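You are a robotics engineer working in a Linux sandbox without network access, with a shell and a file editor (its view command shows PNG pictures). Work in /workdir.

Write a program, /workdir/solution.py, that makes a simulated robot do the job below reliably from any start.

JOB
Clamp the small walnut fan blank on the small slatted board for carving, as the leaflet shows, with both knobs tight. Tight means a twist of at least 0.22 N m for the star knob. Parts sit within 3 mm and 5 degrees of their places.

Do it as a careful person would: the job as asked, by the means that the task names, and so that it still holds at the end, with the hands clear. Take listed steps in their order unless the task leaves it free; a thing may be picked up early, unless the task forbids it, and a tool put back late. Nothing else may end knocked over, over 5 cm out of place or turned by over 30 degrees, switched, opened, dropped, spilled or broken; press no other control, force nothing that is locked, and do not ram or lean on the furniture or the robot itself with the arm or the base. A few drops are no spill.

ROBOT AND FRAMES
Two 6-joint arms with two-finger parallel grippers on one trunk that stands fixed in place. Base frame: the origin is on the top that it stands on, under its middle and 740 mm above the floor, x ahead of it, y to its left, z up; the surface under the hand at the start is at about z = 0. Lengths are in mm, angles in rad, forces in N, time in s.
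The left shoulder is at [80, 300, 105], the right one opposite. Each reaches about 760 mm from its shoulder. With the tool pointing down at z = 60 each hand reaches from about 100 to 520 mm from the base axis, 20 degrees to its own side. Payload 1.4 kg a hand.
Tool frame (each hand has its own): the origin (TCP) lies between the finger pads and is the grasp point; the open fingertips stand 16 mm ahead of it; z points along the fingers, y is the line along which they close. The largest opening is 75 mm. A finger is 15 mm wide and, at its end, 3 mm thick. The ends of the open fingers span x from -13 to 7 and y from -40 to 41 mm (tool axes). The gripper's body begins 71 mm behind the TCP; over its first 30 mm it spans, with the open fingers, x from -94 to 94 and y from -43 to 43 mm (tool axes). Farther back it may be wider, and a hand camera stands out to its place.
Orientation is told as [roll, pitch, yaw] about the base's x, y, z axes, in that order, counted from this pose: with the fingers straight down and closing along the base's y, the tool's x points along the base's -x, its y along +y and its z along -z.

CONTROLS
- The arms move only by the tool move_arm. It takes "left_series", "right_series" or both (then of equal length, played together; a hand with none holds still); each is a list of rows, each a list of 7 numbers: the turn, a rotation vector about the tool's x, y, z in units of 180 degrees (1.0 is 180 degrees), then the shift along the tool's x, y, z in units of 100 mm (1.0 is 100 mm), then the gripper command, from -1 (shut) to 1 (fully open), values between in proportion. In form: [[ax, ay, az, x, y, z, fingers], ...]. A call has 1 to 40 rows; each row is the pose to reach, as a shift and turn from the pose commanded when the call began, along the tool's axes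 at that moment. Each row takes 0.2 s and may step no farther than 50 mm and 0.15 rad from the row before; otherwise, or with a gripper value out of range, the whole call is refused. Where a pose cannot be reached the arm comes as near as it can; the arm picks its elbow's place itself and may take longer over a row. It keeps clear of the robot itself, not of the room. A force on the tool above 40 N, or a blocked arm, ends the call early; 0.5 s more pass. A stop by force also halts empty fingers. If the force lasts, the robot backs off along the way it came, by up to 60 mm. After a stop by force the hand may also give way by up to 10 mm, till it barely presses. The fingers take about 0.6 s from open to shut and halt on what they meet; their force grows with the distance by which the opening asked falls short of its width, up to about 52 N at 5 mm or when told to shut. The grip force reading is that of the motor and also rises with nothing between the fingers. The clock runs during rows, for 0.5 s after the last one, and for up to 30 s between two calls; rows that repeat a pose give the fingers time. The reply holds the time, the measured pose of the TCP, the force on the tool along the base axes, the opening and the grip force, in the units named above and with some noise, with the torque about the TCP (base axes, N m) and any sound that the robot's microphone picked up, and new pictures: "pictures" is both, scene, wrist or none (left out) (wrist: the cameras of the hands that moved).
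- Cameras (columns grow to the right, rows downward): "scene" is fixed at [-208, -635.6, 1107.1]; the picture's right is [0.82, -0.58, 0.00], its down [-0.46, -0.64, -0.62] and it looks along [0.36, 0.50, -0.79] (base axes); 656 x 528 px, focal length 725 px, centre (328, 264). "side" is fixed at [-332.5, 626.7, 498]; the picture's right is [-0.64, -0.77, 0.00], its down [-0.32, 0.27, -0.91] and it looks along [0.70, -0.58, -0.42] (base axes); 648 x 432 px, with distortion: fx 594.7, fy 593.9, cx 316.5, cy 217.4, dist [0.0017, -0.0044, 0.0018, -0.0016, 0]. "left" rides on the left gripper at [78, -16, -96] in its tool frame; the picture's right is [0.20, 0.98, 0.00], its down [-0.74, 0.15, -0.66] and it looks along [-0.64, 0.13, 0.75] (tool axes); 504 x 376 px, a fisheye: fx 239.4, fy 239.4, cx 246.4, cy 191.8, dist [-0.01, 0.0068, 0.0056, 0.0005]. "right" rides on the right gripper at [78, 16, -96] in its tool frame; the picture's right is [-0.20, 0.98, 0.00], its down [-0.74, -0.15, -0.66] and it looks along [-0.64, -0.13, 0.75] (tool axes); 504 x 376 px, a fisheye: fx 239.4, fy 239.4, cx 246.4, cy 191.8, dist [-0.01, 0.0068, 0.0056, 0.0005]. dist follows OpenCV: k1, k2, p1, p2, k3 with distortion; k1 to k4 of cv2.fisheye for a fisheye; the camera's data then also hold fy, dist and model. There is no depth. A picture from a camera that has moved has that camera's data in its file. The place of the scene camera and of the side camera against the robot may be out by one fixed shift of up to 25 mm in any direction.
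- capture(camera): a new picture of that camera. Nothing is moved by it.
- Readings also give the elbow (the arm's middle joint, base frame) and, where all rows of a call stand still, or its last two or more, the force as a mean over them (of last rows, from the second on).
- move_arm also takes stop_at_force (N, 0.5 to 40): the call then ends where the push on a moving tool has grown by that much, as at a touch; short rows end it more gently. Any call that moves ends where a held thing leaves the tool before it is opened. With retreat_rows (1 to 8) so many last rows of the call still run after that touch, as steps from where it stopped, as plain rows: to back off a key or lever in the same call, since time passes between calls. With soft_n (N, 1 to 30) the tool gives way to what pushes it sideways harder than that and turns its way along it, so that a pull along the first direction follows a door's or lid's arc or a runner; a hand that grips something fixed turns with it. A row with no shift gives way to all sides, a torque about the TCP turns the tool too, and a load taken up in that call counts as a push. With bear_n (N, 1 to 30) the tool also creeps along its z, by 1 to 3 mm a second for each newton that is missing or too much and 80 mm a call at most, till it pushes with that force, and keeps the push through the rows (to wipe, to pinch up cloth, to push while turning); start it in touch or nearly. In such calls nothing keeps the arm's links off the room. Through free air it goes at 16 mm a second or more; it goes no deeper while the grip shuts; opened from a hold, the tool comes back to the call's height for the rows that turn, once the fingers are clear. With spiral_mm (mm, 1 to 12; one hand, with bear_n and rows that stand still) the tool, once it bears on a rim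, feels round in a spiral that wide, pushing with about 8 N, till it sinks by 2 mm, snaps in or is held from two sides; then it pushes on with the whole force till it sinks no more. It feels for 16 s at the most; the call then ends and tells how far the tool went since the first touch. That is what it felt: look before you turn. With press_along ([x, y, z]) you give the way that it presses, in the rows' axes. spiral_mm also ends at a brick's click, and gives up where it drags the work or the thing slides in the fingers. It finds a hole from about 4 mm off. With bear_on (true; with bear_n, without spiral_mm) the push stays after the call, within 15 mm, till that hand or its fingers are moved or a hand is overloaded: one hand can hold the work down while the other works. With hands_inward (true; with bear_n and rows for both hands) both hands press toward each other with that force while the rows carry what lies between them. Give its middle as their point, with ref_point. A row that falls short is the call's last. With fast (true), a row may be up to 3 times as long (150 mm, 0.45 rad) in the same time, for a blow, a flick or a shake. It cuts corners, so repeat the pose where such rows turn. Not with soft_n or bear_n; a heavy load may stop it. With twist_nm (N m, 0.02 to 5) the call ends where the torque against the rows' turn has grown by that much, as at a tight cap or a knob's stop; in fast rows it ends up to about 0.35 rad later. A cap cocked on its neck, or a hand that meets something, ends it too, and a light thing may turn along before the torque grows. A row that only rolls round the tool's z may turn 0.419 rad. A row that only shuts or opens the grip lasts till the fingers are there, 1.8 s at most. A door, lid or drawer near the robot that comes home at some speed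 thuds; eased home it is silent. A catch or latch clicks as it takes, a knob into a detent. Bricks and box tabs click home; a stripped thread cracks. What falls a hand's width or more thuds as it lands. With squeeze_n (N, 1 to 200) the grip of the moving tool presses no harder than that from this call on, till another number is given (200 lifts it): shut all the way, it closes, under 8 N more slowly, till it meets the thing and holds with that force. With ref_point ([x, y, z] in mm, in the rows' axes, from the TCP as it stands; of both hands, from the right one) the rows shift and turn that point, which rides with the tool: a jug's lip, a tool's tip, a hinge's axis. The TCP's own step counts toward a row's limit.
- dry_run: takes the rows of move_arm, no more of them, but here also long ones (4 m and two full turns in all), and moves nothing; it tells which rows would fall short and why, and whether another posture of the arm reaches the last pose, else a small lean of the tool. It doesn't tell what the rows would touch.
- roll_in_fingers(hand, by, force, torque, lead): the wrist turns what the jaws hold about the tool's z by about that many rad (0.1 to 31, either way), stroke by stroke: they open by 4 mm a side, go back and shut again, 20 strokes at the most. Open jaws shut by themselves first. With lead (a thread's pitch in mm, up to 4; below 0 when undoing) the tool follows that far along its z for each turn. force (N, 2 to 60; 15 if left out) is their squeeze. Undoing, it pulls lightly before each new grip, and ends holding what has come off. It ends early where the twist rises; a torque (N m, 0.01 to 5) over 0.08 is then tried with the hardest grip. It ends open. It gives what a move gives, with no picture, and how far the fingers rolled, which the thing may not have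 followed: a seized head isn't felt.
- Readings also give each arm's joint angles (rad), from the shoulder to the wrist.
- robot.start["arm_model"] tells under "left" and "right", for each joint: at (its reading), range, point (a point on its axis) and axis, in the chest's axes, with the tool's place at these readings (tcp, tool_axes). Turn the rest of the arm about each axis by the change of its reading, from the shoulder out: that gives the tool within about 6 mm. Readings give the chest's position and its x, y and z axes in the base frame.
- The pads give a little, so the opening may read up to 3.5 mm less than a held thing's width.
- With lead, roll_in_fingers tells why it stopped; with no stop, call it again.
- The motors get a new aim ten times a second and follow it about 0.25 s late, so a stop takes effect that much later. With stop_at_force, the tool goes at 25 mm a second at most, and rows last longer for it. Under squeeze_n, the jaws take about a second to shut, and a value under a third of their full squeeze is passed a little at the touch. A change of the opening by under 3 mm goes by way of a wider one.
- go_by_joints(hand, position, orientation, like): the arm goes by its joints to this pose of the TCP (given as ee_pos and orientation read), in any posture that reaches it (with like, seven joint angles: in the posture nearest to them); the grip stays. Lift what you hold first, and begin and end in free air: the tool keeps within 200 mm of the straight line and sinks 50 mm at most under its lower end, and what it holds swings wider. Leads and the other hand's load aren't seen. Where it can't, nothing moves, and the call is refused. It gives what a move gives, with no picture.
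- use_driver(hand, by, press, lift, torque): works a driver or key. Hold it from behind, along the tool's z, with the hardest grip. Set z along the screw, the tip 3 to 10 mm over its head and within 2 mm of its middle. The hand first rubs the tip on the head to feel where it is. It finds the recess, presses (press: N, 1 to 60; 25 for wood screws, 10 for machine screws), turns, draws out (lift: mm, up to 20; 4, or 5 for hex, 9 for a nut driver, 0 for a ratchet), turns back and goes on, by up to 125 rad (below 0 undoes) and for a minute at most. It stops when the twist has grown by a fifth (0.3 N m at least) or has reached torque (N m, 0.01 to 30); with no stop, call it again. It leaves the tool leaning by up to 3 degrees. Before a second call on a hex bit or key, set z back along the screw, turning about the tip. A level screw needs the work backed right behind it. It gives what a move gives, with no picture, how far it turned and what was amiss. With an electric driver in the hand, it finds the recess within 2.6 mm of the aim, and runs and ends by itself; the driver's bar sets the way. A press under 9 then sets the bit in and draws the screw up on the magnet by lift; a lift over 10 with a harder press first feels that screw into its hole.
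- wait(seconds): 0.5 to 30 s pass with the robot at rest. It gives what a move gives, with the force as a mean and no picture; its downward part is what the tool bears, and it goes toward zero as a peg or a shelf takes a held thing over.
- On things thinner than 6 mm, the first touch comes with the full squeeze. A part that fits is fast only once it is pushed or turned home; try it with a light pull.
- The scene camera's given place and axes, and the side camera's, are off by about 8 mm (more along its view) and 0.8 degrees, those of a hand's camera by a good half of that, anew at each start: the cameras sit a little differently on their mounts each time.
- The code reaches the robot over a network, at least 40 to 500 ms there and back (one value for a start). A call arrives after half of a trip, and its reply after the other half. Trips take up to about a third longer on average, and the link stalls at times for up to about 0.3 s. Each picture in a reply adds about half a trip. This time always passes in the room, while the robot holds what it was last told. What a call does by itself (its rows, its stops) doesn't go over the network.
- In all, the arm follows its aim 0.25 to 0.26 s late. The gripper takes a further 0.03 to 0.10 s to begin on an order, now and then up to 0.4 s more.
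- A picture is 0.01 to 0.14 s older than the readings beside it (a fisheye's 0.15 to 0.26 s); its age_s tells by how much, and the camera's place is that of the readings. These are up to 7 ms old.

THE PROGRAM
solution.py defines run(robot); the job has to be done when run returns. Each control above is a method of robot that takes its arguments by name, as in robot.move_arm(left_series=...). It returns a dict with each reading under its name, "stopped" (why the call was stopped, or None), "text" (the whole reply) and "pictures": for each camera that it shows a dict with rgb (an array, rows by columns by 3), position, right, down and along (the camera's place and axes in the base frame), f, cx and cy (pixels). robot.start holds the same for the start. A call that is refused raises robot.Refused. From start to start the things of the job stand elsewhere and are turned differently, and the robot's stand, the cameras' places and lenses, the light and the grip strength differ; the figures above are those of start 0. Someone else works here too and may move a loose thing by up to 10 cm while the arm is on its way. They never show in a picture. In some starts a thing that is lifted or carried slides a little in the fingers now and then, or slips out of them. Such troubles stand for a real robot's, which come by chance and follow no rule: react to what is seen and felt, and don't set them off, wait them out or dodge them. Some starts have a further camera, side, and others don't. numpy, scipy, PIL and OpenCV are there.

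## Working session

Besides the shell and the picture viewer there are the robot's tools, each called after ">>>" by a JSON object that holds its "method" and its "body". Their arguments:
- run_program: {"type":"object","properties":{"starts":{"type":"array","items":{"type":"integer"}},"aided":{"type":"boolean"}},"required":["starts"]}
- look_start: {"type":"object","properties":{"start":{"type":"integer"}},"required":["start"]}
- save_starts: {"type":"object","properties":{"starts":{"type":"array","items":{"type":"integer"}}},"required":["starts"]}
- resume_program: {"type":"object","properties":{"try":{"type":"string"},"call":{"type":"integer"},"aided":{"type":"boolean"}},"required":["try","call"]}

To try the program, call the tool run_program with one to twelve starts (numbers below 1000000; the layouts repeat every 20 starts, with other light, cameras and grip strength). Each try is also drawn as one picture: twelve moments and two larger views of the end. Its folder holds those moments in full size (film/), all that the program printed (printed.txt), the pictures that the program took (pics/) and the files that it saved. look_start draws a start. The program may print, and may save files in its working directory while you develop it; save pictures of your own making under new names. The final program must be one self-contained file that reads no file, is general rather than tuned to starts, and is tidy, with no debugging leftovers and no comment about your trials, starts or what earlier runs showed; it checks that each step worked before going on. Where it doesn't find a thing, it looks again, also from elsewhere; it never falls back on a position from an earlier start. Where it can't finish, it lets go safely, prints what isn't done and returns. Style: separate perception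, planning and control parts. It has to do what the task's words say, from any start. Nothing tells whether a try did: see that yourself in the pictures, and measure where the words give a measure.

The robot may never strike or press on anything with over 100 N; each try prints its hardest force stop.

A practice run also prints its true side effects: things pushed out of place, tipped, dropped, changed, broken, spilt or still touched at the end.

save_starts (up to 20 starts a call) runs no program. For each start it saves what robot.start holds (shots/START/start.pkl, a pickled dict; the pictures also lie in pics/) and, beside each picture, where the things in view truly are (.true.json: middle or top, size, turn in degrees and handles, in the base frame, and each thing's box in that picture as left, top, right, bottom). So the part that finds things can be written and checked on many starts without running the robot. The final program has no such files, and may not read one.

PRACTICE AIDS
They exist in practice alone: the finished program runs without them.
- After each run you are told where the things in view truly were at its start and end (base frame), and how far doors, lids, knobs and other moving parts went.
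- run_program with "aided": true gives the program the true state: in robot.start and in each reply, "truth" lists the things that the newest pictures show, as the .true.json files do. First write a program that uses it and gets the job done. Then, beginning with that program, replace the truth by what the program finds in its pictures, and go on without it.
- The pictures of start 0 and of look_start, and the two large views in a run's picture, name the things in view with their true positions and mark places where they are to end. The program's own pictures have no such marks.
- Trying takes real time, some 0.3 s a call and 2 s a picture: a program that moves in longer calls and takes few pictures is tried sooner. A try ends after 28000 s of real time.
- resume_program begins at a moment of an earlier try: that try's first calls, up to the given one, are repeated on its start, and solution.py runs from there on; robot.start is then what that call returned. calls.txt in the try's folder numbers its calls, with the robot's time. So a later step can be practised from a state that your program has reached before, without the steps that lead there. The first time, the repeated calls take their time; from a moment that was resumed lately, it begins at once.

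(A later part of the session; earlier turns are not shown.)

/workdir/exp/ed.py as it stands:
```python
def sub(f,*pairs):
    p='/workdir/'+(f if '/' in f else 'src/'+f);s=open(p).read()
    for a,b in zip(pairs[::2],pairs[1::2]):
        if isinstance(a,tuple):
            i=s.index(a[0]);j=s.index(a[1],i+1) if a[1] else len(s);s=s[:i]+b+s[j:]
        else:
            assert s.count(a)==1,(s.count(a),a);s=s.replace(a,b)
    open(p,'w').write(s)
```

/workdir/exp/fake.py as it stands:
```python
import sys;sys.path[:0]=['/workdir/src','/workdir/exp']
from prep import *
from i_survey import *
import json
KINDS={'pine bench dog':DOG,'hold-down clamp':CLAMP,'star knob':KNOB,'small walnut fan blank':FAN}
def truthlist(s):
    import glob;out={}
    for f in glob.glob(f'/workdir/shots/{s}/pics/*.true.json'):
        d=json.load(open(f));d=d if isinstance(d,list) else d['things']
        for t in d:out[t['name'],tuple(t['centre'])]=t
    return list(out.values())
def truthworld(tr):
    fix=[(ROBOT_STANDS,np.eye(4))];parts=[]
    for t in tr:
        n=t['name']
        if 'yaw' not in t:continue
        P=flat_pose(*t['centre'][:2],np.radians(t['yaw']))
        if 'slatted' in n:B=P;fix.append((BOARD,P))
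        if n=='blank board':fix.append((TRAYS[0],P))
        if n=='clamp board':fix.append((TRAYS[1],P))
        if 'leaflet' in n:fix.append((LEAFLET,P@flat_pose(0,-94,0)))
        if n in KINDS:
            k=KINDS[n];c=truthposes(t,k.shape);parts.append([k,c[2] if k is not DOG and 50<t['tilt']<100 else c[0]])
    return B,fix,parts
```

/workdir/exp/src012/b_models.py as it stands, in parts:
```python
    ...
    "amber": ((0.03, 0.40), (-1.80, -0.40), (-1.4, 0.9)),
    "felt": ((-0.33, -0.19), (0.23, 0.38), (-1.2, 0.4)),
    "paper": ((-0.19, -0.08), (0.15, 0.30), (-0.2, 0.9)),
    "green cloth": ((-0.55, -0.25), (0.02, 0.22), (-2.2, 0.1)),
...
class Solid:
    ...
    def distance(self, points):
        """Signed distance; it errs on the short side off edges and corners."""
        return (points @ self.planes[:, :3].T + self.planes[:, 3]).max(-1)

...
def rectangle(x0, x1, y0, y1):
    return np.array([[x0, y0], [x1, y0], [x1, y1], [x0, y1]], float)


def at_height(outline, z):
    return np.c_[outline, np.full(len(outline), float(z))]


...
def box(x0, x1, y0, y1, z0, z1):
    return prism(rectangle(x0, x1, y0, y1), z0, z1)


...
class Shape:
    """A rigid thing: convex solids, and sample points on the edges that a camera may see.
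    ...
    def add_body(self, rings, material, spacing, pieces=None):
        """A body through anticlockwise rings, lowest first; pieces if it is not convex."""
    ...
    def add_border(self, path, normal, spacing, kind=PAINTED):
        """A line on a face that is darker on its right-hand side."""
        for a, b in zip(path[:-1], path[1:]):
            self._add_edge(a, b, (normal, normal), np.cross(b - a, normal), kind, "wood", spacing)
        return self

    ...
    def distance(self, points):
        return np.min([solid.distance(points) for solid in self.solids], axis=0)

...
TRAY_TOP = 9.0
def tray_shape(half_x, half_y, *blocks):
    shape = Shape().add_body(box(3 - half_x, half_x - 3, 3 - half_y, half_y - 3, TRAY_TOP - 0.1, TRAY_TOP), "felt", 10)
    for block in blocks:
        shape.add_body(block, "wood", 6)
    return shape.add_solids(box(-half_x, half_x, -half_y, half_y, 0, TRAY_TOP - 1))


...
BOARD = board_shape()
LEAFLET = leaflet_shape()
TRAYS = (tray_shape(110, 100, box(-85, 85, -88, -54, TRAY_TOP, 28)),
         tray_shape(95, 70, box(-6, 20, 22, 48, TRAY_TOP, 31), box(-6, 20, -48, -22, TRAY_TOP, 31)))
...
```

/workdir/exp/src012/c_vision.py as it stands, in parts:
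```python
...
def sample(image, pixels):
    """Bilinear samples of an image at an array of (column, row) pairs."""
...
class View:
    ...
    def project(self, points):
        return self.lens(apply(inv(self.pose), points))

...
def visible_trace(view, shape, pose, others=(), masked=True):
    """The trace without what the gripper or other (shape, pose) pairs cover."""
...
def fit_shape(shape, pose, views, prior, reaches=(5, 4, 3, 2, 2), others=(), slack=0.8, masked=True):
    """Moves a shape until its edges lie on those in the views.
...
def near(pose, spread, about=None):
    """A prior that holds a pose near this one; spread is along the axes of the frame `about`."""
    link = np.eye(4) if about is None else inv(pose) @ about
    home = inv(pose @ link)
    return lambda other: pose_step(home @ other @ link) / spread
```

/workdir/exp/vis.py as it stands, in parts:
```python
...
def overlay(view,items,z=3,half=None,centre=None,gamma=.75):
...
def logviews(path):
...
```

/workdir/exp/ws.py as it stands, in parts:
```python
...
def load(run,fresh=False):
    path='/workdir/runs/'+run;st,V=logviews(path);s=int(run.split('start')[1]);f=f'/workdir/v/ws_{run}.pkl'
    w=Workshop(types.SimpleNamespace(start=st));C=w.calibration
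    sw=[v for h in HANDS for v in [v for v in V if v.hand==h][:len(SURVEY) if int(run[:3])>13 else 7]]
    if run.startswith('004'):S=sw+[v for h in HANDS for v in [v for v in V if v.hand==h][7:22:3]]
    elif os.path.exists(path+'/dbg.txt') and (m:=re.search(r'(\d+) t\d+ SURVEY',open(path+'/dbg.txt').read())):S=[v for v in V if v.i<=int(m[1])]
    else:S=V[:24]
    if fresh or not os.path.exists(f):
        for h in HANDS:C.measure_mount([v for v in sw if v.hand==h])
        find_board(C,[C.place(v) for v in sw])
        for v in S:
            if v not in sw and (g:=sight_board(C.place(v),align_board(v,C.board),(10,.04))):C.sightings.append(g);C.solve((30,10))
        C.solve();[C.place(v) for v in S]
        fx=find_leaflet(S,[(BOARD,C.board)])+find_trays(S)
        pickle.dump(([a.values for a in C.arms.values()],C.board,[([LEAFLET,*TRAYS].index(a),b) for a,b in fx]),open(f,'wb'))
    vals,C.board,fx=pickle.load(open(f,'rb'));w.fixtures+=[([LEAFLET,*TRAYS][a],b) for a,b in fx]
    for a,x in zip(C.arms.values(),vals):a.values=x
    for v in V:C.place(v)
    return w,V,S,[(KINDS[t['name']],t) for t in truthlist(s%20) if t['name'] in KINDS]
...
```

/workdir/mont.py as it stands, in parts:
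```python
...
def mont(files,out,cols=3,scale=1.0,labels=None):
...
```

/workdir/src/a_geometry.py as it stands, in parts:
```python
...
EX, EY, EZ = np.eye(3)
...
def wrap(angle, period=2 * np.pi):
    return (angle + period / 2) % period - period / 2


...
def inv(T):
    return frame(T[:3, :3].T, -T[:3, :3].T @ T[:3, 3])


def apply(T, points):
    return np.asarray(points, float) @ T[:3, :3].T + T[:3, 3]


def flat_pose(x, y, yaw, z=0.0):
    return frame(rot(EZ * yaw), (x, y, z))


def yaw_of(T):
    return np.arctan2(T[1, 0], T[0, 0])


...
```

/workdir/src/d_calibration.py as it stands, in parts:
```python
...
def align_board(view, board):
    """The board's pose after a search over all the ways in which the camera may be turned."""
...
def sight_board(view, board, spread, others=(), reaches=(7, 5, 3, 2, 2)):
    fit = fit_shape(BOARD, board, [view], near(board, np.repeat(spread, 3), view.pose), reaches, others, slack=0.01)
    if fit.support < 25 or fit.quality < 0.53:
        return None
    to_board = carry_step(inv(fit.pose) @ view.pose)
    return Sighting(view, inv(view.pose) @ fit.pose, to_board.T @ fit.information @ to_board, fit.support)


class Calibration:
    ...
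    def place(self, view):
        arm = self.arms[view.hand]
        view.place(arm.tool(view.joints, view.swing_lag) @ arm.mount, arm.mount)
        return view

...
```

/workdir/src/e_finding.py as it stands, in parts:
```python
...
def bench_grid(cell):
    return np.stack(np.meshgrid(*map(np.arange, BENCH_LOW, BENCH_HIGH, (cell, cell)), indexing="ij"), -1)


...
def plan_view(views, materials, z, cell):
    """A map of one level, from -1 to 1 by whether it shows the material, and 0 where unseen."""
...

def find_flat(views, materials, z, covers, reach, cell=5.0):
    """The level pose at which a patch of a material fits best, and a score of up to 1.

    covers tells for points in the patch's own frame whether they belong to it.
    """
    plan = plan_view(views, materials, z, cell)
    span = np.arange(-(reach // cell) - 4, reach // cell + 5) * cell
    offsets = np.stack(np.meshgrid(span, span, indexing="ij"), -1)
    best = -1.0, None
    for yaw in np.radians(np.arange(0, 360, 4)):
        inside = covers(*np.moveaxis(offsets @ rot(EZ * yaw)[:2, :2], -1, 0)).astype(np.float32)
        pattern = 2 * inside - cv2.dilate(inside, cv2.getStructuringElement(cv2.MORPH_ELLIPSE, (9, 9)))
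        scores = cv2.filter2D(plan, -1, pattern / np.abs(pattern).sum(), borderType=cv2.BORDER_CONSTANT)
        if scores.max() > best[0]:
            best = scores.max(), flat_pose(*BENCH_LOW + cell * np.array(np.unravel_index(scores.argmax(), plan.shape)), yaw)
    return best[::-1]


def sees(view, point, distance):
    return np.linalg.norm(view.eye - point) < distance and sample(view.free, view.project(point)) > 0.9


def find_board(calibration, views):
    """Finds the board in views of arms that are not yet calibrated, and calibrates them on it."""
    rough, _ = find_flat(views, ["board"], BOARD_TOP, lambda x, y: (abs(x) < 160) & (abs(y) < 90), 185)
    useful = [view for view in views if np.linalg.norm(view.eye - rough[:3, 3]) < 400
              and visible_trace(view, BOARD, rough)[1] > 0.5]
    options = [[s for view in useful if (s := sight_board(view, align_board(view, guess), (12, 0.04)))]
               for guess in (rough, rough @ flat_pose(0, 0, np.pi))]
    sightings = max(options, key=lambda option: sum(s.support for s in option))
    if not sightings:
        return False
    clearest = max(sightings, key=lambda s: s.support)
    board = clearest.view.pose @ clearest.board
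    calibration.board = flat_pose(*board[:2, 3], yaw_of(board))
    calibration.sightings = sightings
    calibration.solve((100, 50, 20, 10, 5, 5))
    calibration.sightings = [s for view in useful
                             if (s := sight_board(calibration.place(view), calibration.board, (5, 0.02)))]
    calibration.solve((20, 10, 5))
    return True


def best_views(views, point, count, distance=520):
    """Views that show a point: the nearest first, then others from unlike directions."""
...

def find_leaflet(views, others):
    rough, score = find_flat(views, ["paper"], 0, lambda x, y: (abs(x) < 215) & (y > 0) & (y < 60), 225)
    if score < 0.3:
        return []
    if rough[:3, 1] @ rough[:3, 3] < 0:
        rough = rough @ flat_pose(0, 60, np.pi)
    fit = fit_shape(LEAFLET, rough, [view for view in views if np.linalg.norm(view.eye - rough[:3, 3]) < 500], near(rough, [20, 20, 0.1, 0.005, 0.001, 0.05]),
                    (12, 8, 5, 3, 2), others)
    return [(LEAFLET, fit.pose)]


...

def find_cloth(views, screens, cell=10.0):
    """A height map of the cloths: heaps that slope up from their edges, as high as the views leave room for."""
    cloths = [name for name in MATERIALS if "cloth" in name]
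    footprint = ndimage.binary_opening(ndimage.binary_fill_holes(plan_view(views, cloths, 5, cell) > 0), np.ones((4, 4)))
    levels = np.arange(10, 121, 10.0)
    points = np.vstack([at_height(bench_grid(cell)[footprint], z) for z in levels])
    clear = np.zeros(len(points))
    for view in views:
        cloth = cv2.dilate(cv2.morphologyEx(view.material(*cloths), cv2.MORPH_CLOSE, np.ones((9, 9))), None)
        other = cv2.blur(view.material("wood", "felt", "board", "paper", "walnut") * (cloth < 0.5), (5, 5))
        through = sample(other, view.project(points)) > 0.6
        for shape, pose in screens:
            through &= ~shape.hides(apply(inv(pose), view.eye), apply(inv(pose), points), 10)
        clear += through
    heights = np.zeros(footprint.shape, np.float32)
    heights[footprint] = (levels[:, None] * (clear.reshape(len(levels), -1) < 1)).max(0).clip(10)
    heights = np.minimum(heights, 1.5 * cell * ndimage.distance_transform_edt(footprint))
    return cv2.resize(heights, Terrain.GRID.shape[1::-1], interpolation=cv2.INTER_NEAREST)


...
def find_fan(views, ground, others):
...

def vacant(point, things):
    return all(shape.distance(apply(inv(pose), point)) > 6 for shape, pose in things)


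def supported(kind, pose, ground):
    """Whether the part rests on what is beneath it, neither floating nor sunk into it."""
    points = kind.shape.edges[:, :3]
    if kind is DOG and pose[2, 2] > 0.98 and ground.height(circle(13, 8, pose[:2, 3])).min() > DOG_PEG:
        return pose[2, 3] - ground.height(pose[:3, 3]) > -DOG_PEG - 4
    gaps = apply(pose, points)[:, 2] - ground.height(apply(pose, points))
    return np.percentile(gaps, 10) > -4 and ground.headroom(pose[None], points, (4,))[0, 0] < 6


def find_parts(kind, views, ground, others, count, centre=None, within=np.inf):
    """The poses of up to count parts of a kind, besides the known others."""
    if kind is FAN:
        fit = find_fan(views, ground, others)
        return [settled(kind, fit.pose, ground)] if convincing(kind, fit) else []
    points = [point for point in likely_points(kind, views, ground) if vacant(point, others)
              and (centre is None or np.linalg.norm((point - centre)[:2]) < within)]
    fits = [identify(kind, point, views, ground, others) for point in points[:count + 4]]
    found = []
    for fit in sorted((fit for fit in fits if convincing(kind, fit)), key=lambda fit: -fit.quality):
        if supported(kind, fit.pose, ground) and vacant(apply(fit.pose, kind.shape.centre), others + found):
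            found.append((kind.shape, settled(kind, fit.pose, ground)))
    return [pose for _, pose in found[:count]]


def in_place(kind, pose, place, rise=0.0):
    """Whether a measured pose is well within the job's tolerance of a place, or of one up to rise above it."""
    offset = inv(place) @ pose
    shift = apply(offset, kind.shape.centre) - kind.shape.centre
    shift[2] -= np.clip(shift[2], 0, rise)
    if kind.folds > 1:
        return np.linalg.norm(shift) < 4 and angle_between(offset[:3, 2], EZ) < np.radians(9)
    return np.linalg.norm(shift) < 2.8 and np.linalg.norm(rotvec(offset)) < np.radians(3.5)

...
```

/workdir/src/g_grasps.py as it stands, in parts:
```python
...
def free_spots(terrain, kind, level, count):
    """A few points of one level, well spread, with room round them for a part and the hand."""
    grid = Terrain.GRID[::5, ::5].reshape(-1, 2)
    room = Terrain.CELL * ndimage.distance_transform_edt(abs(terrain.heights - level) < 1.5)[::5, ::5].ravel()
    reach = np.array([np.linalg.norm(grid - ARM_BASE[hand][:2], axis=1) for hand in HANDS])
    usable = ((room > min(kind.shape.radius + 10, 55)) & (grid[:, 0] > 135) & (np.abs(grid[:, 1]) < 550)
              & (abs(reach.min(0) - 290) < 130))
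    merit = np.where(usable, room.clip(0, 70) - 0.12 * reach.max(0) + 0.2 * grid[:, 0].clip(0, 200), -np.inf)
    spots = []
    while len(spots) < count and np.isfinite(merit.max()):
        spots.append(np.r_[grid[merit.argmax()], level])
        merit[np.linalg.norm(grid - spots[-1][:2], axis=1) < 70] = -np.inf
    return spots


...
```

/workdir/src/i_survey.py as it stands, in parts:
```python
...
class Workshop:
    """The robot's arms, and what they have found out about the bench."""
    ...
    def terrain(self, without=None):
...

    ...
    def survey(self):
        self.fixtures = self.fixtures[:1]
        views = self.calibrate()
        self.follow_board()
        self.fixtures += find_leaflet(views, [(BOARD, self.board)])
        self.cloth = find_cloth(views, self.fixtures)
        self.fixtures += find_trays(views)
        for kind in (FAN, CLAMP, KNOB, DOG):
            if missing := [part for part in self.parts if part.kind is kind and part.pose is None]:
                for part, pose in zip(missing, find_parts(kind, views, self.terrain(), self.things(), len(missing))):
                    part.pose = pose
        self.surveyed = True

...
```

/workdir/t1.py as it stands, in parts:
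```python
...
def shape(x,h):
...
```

View /workdir/v/m.png

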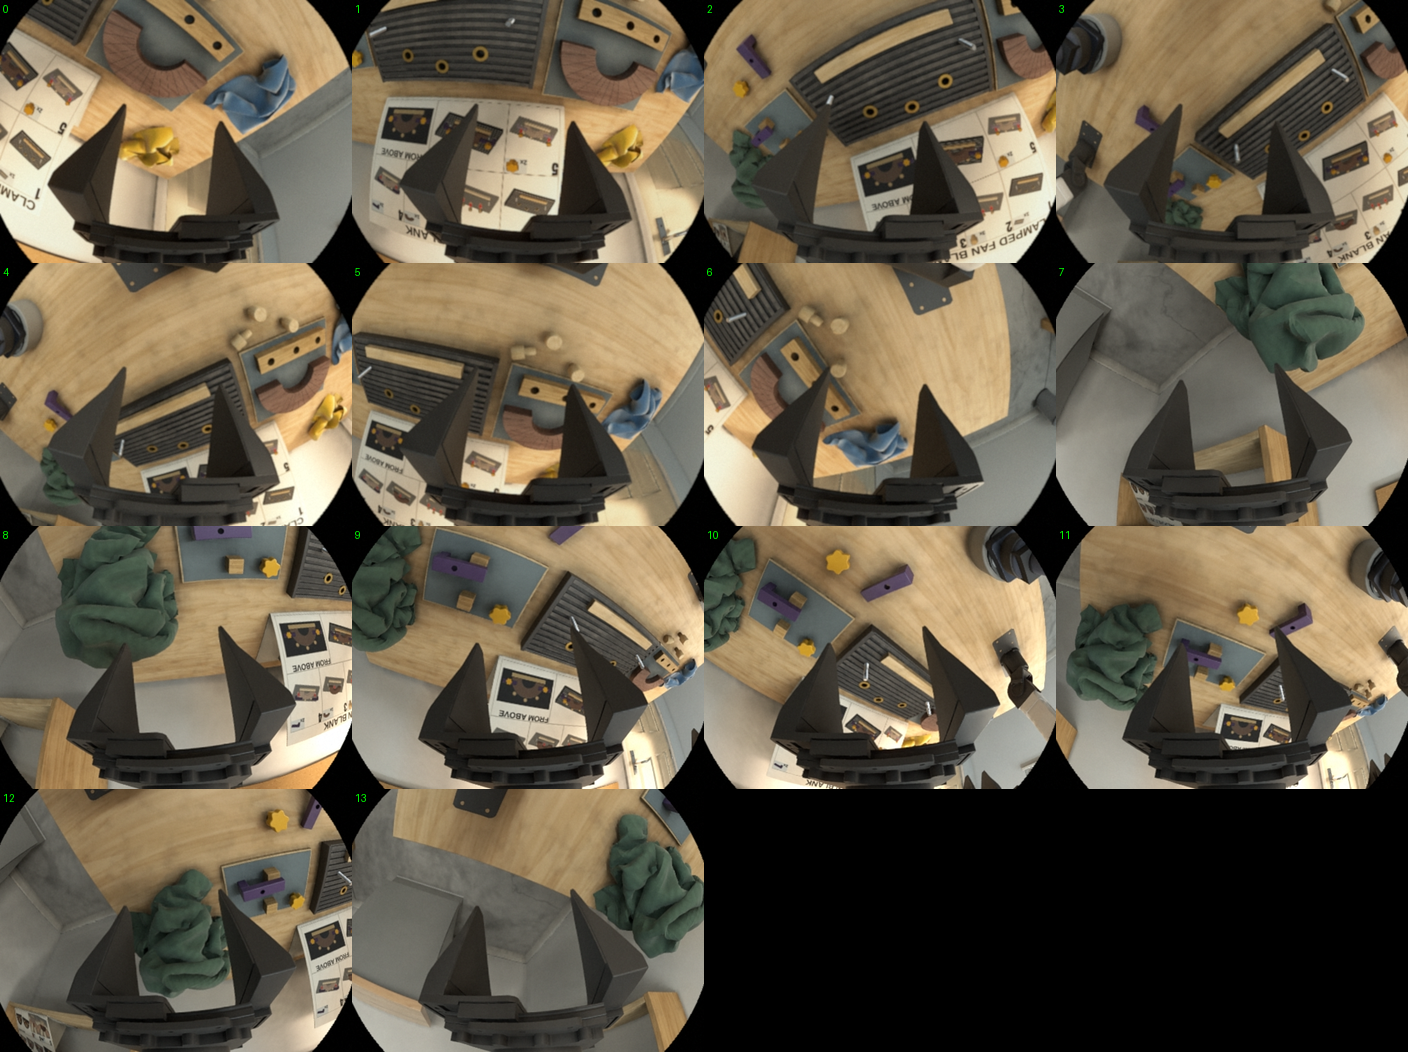

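```bash
cd /workdir && export OMP_NUM_THREADS=1 OPENBLAS_NUM_THREADS=1 && cat > t22.py <<'E'
import sys;sys.path.insert(0,'exp')
from ws import *
ims=[]
for r in sys.argv[1:]:
    st,V=logviews('runs/'+r);V=[v for h in HANDS for v in [v for v in V if v.hand==h][:7]]
    w=Workshop(types.SimpleNamespace(start=st));[w.calibration.place(v) for v in V]
    rough,s=find_flat(V, ["board"], BOARD_TOP, lambda x, y: (abs(x) < 160) & (abs(y) < 90), 185)
    t=[t for t in truthlist(int(r.split('start')[1])%20) if 'slatted' in t['name']][0]
    print(r,rough[:2,3],round(float(s),2),t['centre'])
    p=plan_view(V,['board'],BOARD_TOP,5.)
    ims.append(cv2.resize(np.dstack([(p[::-1,::-1]*127+128).astype(np.uint8)]*3),None,fx=1.5,fy=1.5))
mont(ims,'v/m.png',3,1)
E
python3 t22.py 014_start{31,20,21,22,23,24,26,27,28}
```

```text
014_start31 [ 240. -545.] 0.55 [350.0, 130.0, 34.0]
014_start20 [345.  40.] 0.54 [350.0, 30.0, 34.0]
014_start21 [340. 180.] 0.56 [350.0, 180.0, 34.0]
014_start22 [355. 125.] 0.47 [360.0, 128.0, 34.0]
014_start23 [345. -80.] 0.56 [350.0, -70.0, 34.0]
014_start24 [345. -75.] 0.61 [350.0, -70.0, 34.0]
014_start26 [310. -10.] 0.54 [300.0, -8.0, 34.0]
014_start27 [ 300. -160.] 0.58 [312.0, -162.0, 34.0]
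014_start28 [350.  30.] 0.56 [348.0, 27.0, 34.0]
```

View /workdir/v/m.png

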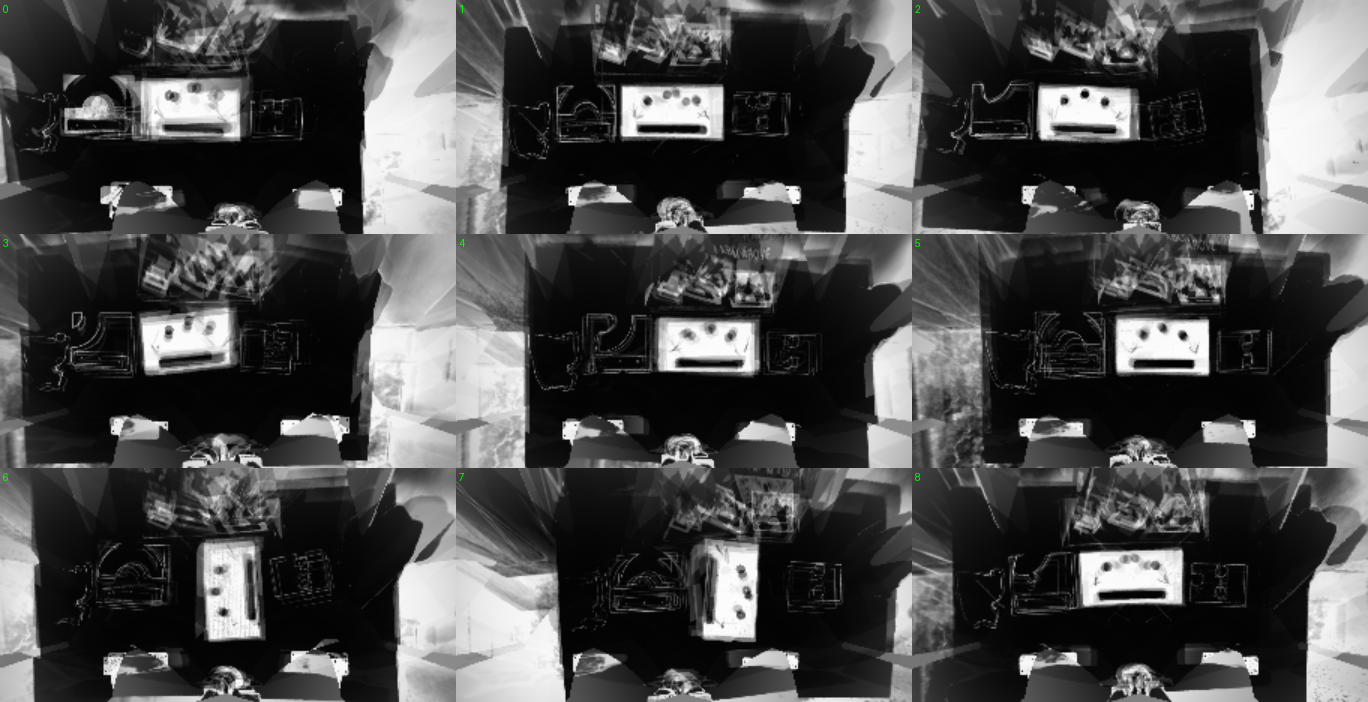

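```bash
cd /workdir && export OMP_NUM_THREADS=1 OPENBLAS_NUM_THREADS=1 && PYTHONPATH=exp python3 - <<'E'
from ed import sub
sub('e_finding.py',
('def find_flat','def sees'),'''def flat_matches(views, materials, z, covers, reach, cell=5.0):
    """Yields level poses at which a patch of a material fits, the best first, with scores of up to 1.

    covers tells for points in the patch's own frame whether they belong to it.
    """
    plan = plan_view(views, materials, z, cell)
    span = np.arange(-(reach // cell) - 4, reach // cell + 5) * cell
    offsets = np.stack(np.meshgrid(span, span, indexing="ij"), -1)
    grid, yaws, scores = bench_grid(cell), np.radians(np.arange(0, 360, 4)), []
    for yaw in yaws:
        inside = covers(*np.moveaxis(offsets @ rot(EZ * yaw)[:2, :2], -1, 0)).astype(np.float32)
        around = cv2.dilate(inside, cv2.getStructuringElement(cv2.MORPH_ELLIPSE, (9, 9))) - inside
        scores.append(cv2.filter2D(plan, -1, (inside / inside.sum() - around / around.sum()) / 2))
    best, headings = np.max(scores, axis=0), yaws[np.argmax(scores, axis=0)]
    while best.max() > -1:
        peak = np.unravel_index(best.argmax(), best.shape)
        yield flat_pose(*grid[peak], headings[peak]), best[peak]
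        best[np.linalg.norm(grid - grid[peak], axis=-1) < reach] = -1


def find_flat(*patch):
    return next(flat_matches(*patch))


''',
('def find_board','    clearest'),'''def rough_sightings(views):
    """Sightings of the board by cameras whose poses are only roughly known."""
    def slats(x, y):
        return (abs(x) < 165) & (abs(y) < 95) & ((abs(x) > 100) | (abs(y + 66) > 10))

    for rough, _ in itertools.islice(flat_matches(views, ["board"], BOARD_TOP, slats, 190), 5):
        useful = [view for view in views if np.linalg.norm(view.eye - rough[:3, 3]) < 400
                  and visible_trace(view, BOARD, rough)[1] > 0.5]
        options = [[s for view in useful if (s := sight_board(view, align_board(view, guess), (12, 0.04)))]
                   for guess in (rough, rough @ flat_pose(0, 0, np.pi))]
        if any(options):
            return max(options, key=lambda option: sum(s.support for s in option)), useful
    return [], []


def find_board(calibration, views):
    """Finds the board in views of arms that are not yet calibrated, and calibrates them on it."""
    sightings, useful = rough_sightings(views)
    if not sightings:
        return False
''')
sub('g_grasps.py','(np.abs(grid[:, 1]) < 550)','(np.abs(grid[:, 1]) < 350)')
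E
cat > t23.py <<'E'
"fixtures vs truth"
import sys;sys.path.insert(0,'exp')
from ws import *
import e_finding
ff=e_finding.find_flat;SC=[]
def g(*a):
    o=ff(*a);SC.append(round(float(o[1]),2));return o
e_finding.find_flat=g
for r in sys.argv[1:]:
    SC.clear();w,V,S,tr=load(r,True);B,fix,parts=truthworld(truthlist(int(r.split('start')[1])%20));out=[]
    for sh,P in fix[1:]:
        n={id(BOARD):'B',id(LEAFLET):'L',id(TRAYS[0]):'T0',id(TRAYS[1]):'T1'}[id(sh)]
        Q=[q for s,q in w.fixtures+[(BOARD,w.board)] if s is sh]
        out.append(n+(str(np.r_[(Q[0]-P)[:2,3],np.degrees(wrap(yaw_of(Q[0])-yaw_of(P)))].round().astype(int).tolist()) if Q else ' NONE'))
    f=find_fan(S,w.terrain(),[]);t=[t for k,t in tr if k is FAN][0]
    print(r,*sorted(out),[sum(s.view.hand==h for s in w.calibration.sightings) for h in HANDS],SC,f and (round(f.quality,2),round(np.linalg.norm(apply(f.pose,FAN.shape.centre)-t['centre']))),flush=True)
E
R1="014_start31 014_start20 014_start21 014_start22 014_start23 014_start24 014_start26 014_start27 014_start28 014_start39 007_start17"
R2="004_start0 004_start5 004_start8 004_start12 004_start13 004_start18 007_start9 012_start0 012_start5 012_start9 012_start18"
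echo "R1='$R1';R2='$R2';export OMP_NUM_THREADS=1 OPENBLAS_NUM_THREADS=1;both(){ python3 \$1 \$R1 > v/a.txt 2>&1 & python3 \$1 \$R2 > v/b.txt 2>&1; wait; cat v/a.txt v/b.txt; }" > env.sh; . ./env.sh; time both t23.py
```

```text
014_start31 B[0, -1, 0] L[4, -84, 0] T0[-38, -591, 0] T1[0, -1, 0] [5, 1] [0.41, 0.45, 0.73, 0.5, 0.46] (np.float64(0.67), 1)
014_start20 B[0, 0, 0] L[2, 0, 0] T0[2, 0, 0] T1[0, -1, 0] [8, 7] [0.57, 0.76, 0.69, 0.75, 0.67] (np.float64(0.86), 2)
014_start21 B[1, 1, 0] L[1, 1, 0] T0[1, 2, 0] T1[1, 0, 0] [10, 5] [0.56, 0.73, 0.8, 0.74, 0.56] (np.float64(0.66), 2)
014_start22 B[0, 1, -1] L[1, 3, -1] T0[2, 2, 0] T1[0, 0, 0] [10, 5] [0.6, 0.69, 0.72, 0.73, 0.64] (np.float64(0.76), 3)
014_start23 B[0, 0, 0] L[2, -1, 0] T0[1, 0, 0] T1[1, -1, 0] [6, 10] [0.56, 0.73, 0.73, 0.78, 0.64] (np.float64(0.84), 1)
014_start24 B[0, -1, 0] L[2, -2, 0] T0[1, 1, 0] T1[0, -2, 0] [6, 9] [0.56, 0.77, 0.76, 0.77, 0.65] (np.float64(0.8), 2)
014_start26 B[0, 0, 0] L[2, 1, 0] T0[1, 2, 0] T1[-1, 0, 0] [7, 7] [0.59, 0.79, 0.74, 0.75, 0.66] (np.float64(0.84), 2)
014_start27 B[-1, 0, 0] L[1, 2, 0] T0[1, 1, 1] T1[0, -1, 0] [5, 10] [0.53, 0.76, 0.77, 0.72, 0.57] (np.float64(0.81), 1)
014_start28 B[-1, 0, -1] L[0, 0, 0] T0[1, 1, 0] T1[-1, -1, 0] [8, 7] [0.58, 0.72, 0.75, 0.8, 0.61] (np.float64(0.78), 1)
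014_start39 B[0, -2, 0] L[3, -2, 0] T0[1, 0, 0] T1[0, -3, 0] [6, 10] [0.56, 0.76, 0.7, 0.76, 0.67] (np.float64(0.83), 2)
007_start17 B[0, 1, 0] L[1, 1, 0] T0[1, 1, 0] T1[-1, 0, 0] [8, 7] [0.59, 0.76, 0.73, 0.77, 0.65] (np.float64(0.85), 1)
004_start0 B[2, 0, 0] L[3, 2, 0] T0[2, 1, 0] T1[0, 0, 0] [8, 7] [0.55, 0.75, 0.69, 0.73, 0.67] (np.float64(0.9), 2)
004_start5 B[1, 0, 0] L[2, 1, 0] T0[1, 0, 0] T1[0, -2, 0] [8, 7] [0.56, 0.77, 0.75, 0.75, 0.67] (np.float64(0.87), 1)
004_start8 B[1, -1, 0] L[2, 1, 0] T0[1, 0, 0] T1[0, -1, 0] [8, 7] [0.59, 0.73, 0.73, 0.77, 0.53] (np.float64(0.75), 1)
004_start12 B[-1, 2, 0] L[2, 4, 0] T0[-1, 3, 1] T1[0, 0, 0] [10, 4] [0.55, 0.69, 0.79, 0.7, 0.67] (np.float64(0.76), 3)
004_start13 B[2, -1, 1] L[3, 1, 0] T0[1, 1, 0] T1[1, -1, 0] [8, 7] [0.56, 0.75, 0.81, 0.72, 0.66] (np.float64(0.9), 1)
004_start18 B[-1, 0, -1] L[1, 1, 0] T0[1, 2, 0] T1[-2, -2, 0] [7, 7] [0.55, 0.76, 0.69, 0.76, 0.67] (np.float64(0.9), 2)
007_start9 B[0, 0, 0] L[1, -1, 0] T0[1, 1, 0] T1[-1, -1, 0] [7, 8] [0.52, 0.77, 0.78, 0.75, 0.64] (np.float64(0.83), 1)
012_start0 B[-1, 0, 0] L[1, 0, 0] T0[2, 1, 0] T1[-1, -1, 0] [8, 7] [0.58, 0.76, 0.69, 0.75, 0.68] (np.float64(0.87), 2)
012_start5 B[0, 0, 0] L[2, 0, -1] T0[1, 0, 0] T1[1, -2, 0] [8, 7] [0.56, 0.77, 0.75, 0.78, 0.68] (np.float64(0.85), 1)
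012_start9 B[-1, 0, 0] L[0, -1, 0] T0[1, 0, 0] T1[-1, -1, 0] [7, 8] [0.53, 0.77, 0.78, 0.75, 0.63] (np.float64(0.83), 1)
012_start18 B[-1, 0, -1] L[1, 0, 0] T0[2, 1, 0] T1[-2, 0, 0] [7, 8] [0.57, 0.76, 0.68, 0.76, 0.65] (np.float64(0.87), 3)
real	0m54.667s
user	1m43.454s
sys	0m2.013s
```

```bash
cd /workdir && . ./env.sh && cat > t24.py <<'E'
import sys;sys.path.insert(0,'exp')
from ws import *
ims=[]
for r in sys.argv[1:]:
    w,V,S,tr=load(r);B,fix,parts=truthworld(truthlist(int(r.split('start')[1])%20));F={id(s):p for s,p in fix}
    def col(P,pts):
        p=apply(P,np.array(pts,float));c=[sample(v.colour,v.project(q)) for q in p for v in best_views(S,q,2,420)]
        return np.median(c,0).round(2) if c else None
    L=F[id(LEAFLET)];T0=F[id(TRAYS[0])];T1=F[id(TRAYS[1])]
    print(r[4:],'paperL',col(L,[(x,3,6) for x in(-200,-180,-160)]),'R',col(L,[(x,3,6) for x in(200,180,160)]),'felt0',col(T0,[(x,-45,9) for x in(-95,-50,0,50,95)]),'felt1',col(T1,[(x,y,9) for x in(-80,80) for y in (-50,50)]),'benchL',col(L,[(x,-15,0) for x in(-260,-230,-200)]))
E
python3 t24.py $R1 012_start0 012_start5 012_start9 012_start18 004_start8 004_start12 004_start13
```

```text
start31 paperL [-0.05  0.14 -0.02] R [-0.15  0.23  0.05] felt0 [-0.17  0.23 -0.45] felt1 [-0.26  0.3  -0.41] benchL [ 0.1  -0.09 -0.43]
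start20 paperL [-0.13  0.22 -0.05] R [-0.13  0.22  0.17] felt0 [-0.22  0.28 -0.28] felt1 [-0.26  0.31 -0.35] benchL [ 0.03 -0.03 -0.19]
start21 paperL [-0.13  0.21  0.14] R [-0.13  0.21  0.16] felt0 [-0.2   0.26 -0.34] felt1 [-0.26  0.3  -0.38] benchL [ 0.02 -0.02 -0.25]
start22 paperL [-0.13  0.2   0.19] R [-0.13  0.2   0.19] felt0 [-0.15  0.2  -0.4 ] felt1 [-0.25  0.28 -0.49] benchL [ 0.01 -0.03 -0.05]
start23 paperL [-0.13  0.21  0.15] R [-0.13  0.21  0.11] felt0 [-0.17  0.23 -0.36] felt1 [-0.26  0.29 -0.35] benchL [ 0.    0.   -0.27]
start24 paperL [-0.14  0.22  0.23] R [-0.13  0.22  0.14] felt0 [-0.23  0.29 -0.52] felt1 [-0.26  0.31 -0.3 ] benchL [-0.01 -0.   -0.04]
start26 paperL [-0.15  0.25  0.1 ] R [-0.15  0.24  0.21] felt0 [-0.25  0.31 -0.24] felt1 [-0.26  0.3  -0.31] benchL [ 0.04  0.11 -0.38]
start27 paperL [-0.14  0.23  0.32] R [-0.14  0.22  0.15] felt0 [-0.18  0.24 -0.42] felt1 [-0.27  0.31 -0.31] benchL [-0.    0.    0.01]
start28 paperL [-0.14  0.23  0.23] R [-0.14  0.22  0.08] felt0 [-0.23  0.29 -0.33] felt1 [-0.27  0.31 -0.27] benchL [ 0.02 -0.   -0.2 ]
start39 paperL [-0.13  0.22  0.34] R [-0.13  0.22 -0.15] felt0 [-0.23  0.29 -0.42] felt1 [-0.26  0.3  -0.34] benchL [ 0.   -0.02  0.12]
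start17 paperL [-0.14  0.21  0.23] R [-0.13  0.21  0.15] felt0 [-0.24  0.31 -0.34] felt1 [-0.22  0.3  -0.3 ] benchL [-0.    0.    0.02]
start0 paperL [-0.13  0.21 -0.01] R [-0.13  0.21  0.11] felt0 [-0.22  0.29 -0.31] felt1 [-0.27  0.31 -0.36] benchL [ 0.03 -0.05 -0.15]
start5 paperL [-0.13  0.2   0.  ] R [-0.13  0.2   0.14] felt0 [-0.19  0.24 -0.28] felt1 [-0.26  0.29 -0.3 ] benchL [ 0.01 -0.03 -0.12]
start9 paperL [-0.13  0.21  0.16] R [-0.13  0.22  0.21] felt0 [-0.22  0.28 -0.48] felt1 [-0.26  0.29 -0.36] benchL [-0.01  0.02 -0.26]
start18 paperL [-0.13  0.22  0.1 ] R [-0.14  0.22  0.11] felt0 [-0.21  0.28 -0.33] felt1 [-0.27  0.31 -0.34] benchL [ 0.02 -0.02 -0.35]
start8 paperL [-0.14  0.22  0.13] R [-0.14  0.22  0.05] felt0 [-0.22  0.28 -0.37] felt1 [-0.26  0.3  -0.4 ] benchL [ 0.01 -0.01 -0.15]
start12 paperL [-0.13  0.22  0.13] R [-0.13  0.21  0.22] felt0 [-0.22  0.29 -0.49] felt1 [-0.26  0.3  -0.26] benchL [ 0.02 -0.04 -0.08]
start13 paperL [-0.14  0.23  0.02] R [-0.13  0.22  0.04] felt0 [-0.22  0.29 -0.53] felt1 [-0.26  0.31 -0.42] benchL [-0.04  0.07 -0.21]
```

```bash
cd /workdir && . ./env.sh && PYTHONPATH=exp python3 - <<'E'
from ed import sub
sub('b_models.py','"felt": ((-0.33, -0.19), (0.23, 0.38), (-1.2, 0.4))','"felt": ((-0.33, -0.15), (0.19, 0.38), (-1.2, 0.2))',
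'"paper": ((-0.19, -0.08), (0.15, 0.30), (-0.2, 0.9))','"paper": ((-0.19, -0.02), (0.11, 0.30), (-0.3, 0.9))')
sub('e_finding.py',
('def find_leaflet','def find_cloth'),'''def vacant(point, things):
    return all(shape.distance(apply(inv(pose), point)) > 6 for shape, pose in things)


def find_leaflet(views, others):
    rough, score = find_flat(views, ["paper"], 0, lambda x, y: (abs(x) < 215) & (y > 0) & (y < 60), 225)
    if score < 0.3:
        return []
    if rough[:3, 1] @ rough[:3, 3] < 0:
        rough = rough @ flat_pose(0, 60, np.pi)
    views = sorted(views, key=lambda view: np.linalg.norm(view.eye - rough[:3, 3]))[:14]
    prior = near(rough, [20, 20, 0.1, 0.005, 0.001, 0.05])
    return [(LEAFLET, fit_shape(LEAFLET, rough, views, prior, (12, 8, 5, 3, 2), others).pose)]


def find_tray(shape, materials, covers, views, others):
    for rough, score in flat_matches(views, materials, TRAY_TOP, covers, shape.radius):
        if score < 0.3:
            break
        if vacant(rough[:3, 3], others) and (seeing := best_views(views, rough[:3, 3], 4)):
            fit = max((fit_shape(shape, pose, seeing, near(pose, [8, 8, 0.1, 0.001, 0.001, 0.05]), (8, 5, 3, 2))
                       for pose in (rough, rough @ flat_pose(0, 0, np.pi))), key=lambda fit: fit.quality)
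            if fit.quality > 0.35:
                return [(shape, fit.pose)]
    return []


def find_trays(views, others):
    def felt_round_rack(x, y):
        return (abs(x) < 107) & (abs(y) < 97) & ((abs(x) > 85) | (abs(y + 71) > 17))

    large = find_tray(TRAYS[0], ["felt", "walnut"], felt_round_rack, views, others)
    return large + find_tray(TRAYS[1], ["felt", "purple"], lambda x, y: (abs(x) < 92) & (abs(y) < 67), views, others + large)


''','''def vacant(point, things):
    return all(shape.distance(apply(inv(pose), point)) > 6 for shape, pose in things)


def supported''','def supported')
sub('i_survey.py','find_trays(views)','find_trays(views, self.fixtures + [(BOARD, self.board)])')
sub('exp/ws.py',"find_trays(S)","find_trays(S,[(BOARD,C.board)])")
sub('./t23.py',"for r in sys","""fs=e_finding.fit_shape
def g2(sh,*a,**k):
    o=fs(sh,*a,**k)
    if sh in TRAYS:SC.append(round(o.quality*100))
    return o
e_finding.fit_shape=g2
for r in sys""")
E
both t23.py | sed 's/np.float64//; s/, / /g'
```

```text
014_start31 B[0 -1 0] L[2 2 0] T0[0 0 0] T1 NONE [5 1] [0.59 64 36 21 30 0.5 0.46] ((0.67) 1)
014_start20 B[0 0 0] L[2 1 0] T0[2 0 0] T1 NONE [8 7] [0.57 69 33 23 33 18 19 0.75 0.67] ((0.86) 2)
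014_start21 B[1 1 0] L[1 1 0] T0[1 2 0] T1[1 0 0] [10 5] [0.55 68 34 35 45 0.74 0.56] ((0.66) 2)
014_start22 B[0 1 -1] L[1 4 -1] T0[2 2 0] T1 NONE [10 5] [0.6 67 33 21 26 0.73 0.64] ((0.76) 3)
014_start23 B[0 0 0] L[2 0 0] T0[1 0 0] T1[1 -1 0] [6 10] [0.55 74 41 33 42 0.78 0.64] ((0.84) 1)
014_start24 B[0 -1 0] L[2 -2 0] T0[1 1 0] T1[0 -2 0] [6 9] [0.57 69 36 24 39 0.77 0.65] ((0.8) 2)
014_start26 B[0 0 0] L[2 0 0] T0[1 2 0] T1[-1 0 0] [7 7] [0.59 70 37 22 37 0.75 0.66] ((0.84) 2)
014_start27 B[-1 0 0] L[1 2 0] T0[1 1 1] T1[0 -2 0] [5 10] [0.53 70 34 32 35 0.72 0.57] ((0.81) 1)
014_start28 B[-1 0 -1] L[0 0 -1] T0[1 1 0] T1[-1 -1 0] [8 7] [0.58 72 36 32 41 0.8 0.61] ((0.78) 1)
014_start39 B[0 -2 0] L[2 -2 0] T0[1 0 0] T1[0 -3 0] [6 10] [0.56 69 39 25 37 0.76 0.67] ((0.83) 2)
007_start17 B[0 1 0] L[1 1 0] T0[1 1 0] T1[-1 0 0] [8 7] [0.58 72 33 32 38 0.77 0.65] ((0.85) 1)
004_start0 B[2 0 0] L[3 2 0] T0[2 1 0] T1 NONE [8 7] [0.56 67 33 23 33 0.73 0.67] ((0.9) 2)
004_start5 B[1 0 0] L[2 1 0] T0[1 0 0] T1 NONE [8 7] [0.56 71 40 25 33 0.75 0.67] ((0.87) 1)
004_start8 B[1 -1 0] L[2 1 0] T0[1 0 0] T1[0 -1 0] [8 7] [0.6 66 36 32 39 0.77 0.53] ((0.75) 1)
004_start12 B[-1 2 0] L[2 5 0] T0[-1 3 1] T1 NONE [10 4] [0.54 68 36 24 32 0.7 0.67] ((0.76) 3)
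004_start13 B[2 -1 1] L[3 1 0] T0[1 0 0] T1 NONE [8 7] [0.56 64 30 19 31 0.72 0.66] ((0.9) 1)
004_start18 B[-1 0 -1] L[1 1 0] T0[1 2 0] T1 NONE [7 7] [0.56 72 35 20 28 0.76 0.67] ((0.9) 2)
007_start9 B[0 0 0] L[1 -1 0] T0[1 1 0] T1[-1 -1 0] [7 8] [0.52 70 44 30 40 0.75 0.64] ((0.83) 1)
012_start0 B[-1 0 0] L[1 0 0] T0[2 1 0] T1 NONE [8 7] [0.57 64 33 19 31 0.75 0.68] ((0.87) 2)
012_start5 B[0 0 0] L[1 0 0] T0[1 0 0] T1[1 -2 0] [8 7] [0.57 73 36 23 35 0.78 0.68] ((0.85) 1)
012_start9 B[-1 0 0] L[0 -1 0] T0[1 0 0] T1[-1 -1 0] [7 8] [0.53 69 43 30 41 0.75 0.63] ((0.83) 1)
012_start18 B[-1 0 -1] L[1 0 0] T0[2 1 0] T1[-2 0 0] [7 8] [0.57 70 38 26 35 0.76 0.65] ((0.87) 3)
```

```bash
cd /workdir && . ./env.sh && sed -i 's/if fit.quality > 0.35:/if fit.quality > 0.2:/' src/e_finding.py && both t23.py | grep -c NONE; cat > t25.py <<'E'
import sys;sys.path.insert(0,'exp')
from ws import *
ims=[]
for r in sys.argv[1:]:
    w,V,S,tr=load(r);sh,P=[f for f in w.fixtures if f[0] is TRAYS[1]][0]
    for v in best_views(S,P[:3,3],2):ims.append(overlay(v,[(sh,P)],2.2,105))
mont(ims,'v/m.png',3,1)
E
python3 t25.py 014_start22 014_start31 012_start18
```

```text
0
```

View /workdir/v/m.png

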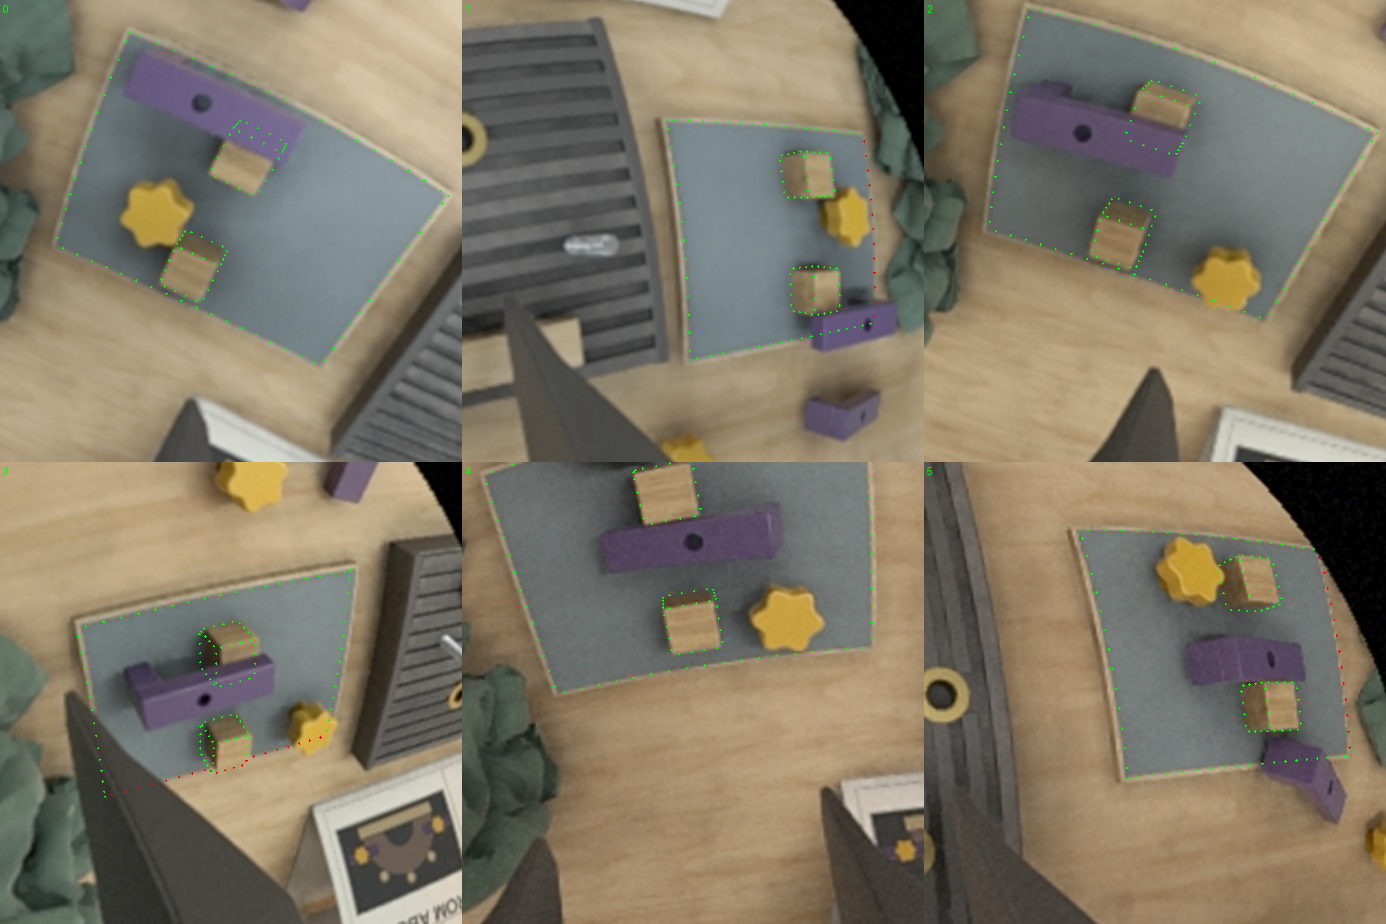

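```bash
cd /workdir && . ./env.sh && PYTHONPATH=exp python3 - <<'E'
from ed import sub
sub('b_models.py',('    shape = Shape().add_body(box(3 - half_x','    for block in blocks'),'''    felt = at_height(rectangle(3 - half_x, half_x - 3, 3 - half_y, half_y - 3), TRAY_TOP)
    shape = Shape().add_border(felt[[0, 3, 2, 1, 0]], EZ, 10)
''')
E
cat > t26.py <<'E'
import sys;sys.path.insert(0,'exp')
from ws import *
D=[]
for r in '014_start22 014_start23 014_start28 012_start18 012_start9'.split():
    w,V,S,tr=load(r);sh,P=[f for f in w.fixtures if f[0] is TRAYS[1]][0];D.append((P,best_views(S,P[:3,3],4)))
for a,b,c,d,h in [(-6,20,22,48,31),(-5,19,23,47,31),(-4,20,23,47,31),(-6,18,23,47,31),(-6,18,23,47,30),(-6,18,22,48,31),(-7,17,23,47,31)]:
    sh=tray_shape(95,70,box(a,b,c,d,TRAY_TOP,h),box(a,b,-d,-c,TRAY_TOP,h))
    print(a,b,c,d,h,[[round(100*fit_shape(sh,Q,v,near(Q,[8,8,.1,.001,.001,.05]),(8,5,3,2)).quality) for Q in (P,P@flat_pose(0,0,np.pi))] for P,v in D])
E
python3 t26.py
```

```text
-6 20 22 48 31 [[68, 64], [74, 69], [72, 65], [65, 59], [70, 63]]
-5 19 23 47 31 [[67, 64], [76, 69], [71, 64], [64, 58], [69, 62]]
-4 20 23 47 31 [[68, 63], [75, 69], [72, 63], [65, 59], [69, 62]]
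-6 18 23 47 31 [[66, 64], [73, 69], [69, 65], [62, 58], [68, 63]]
-6 18 23 47 30 [[66, 64], [73, 69], [70, 65], [62, 59], [67, 63]]
-6 18 22 48 31 [[67, 65], [73, 69], [70, 65], [63, 59], [69, 63]]
-7 17 23 47 31 [[65, 64], [71, 69], [67, 65], [59, 59], [66, 63]]
```

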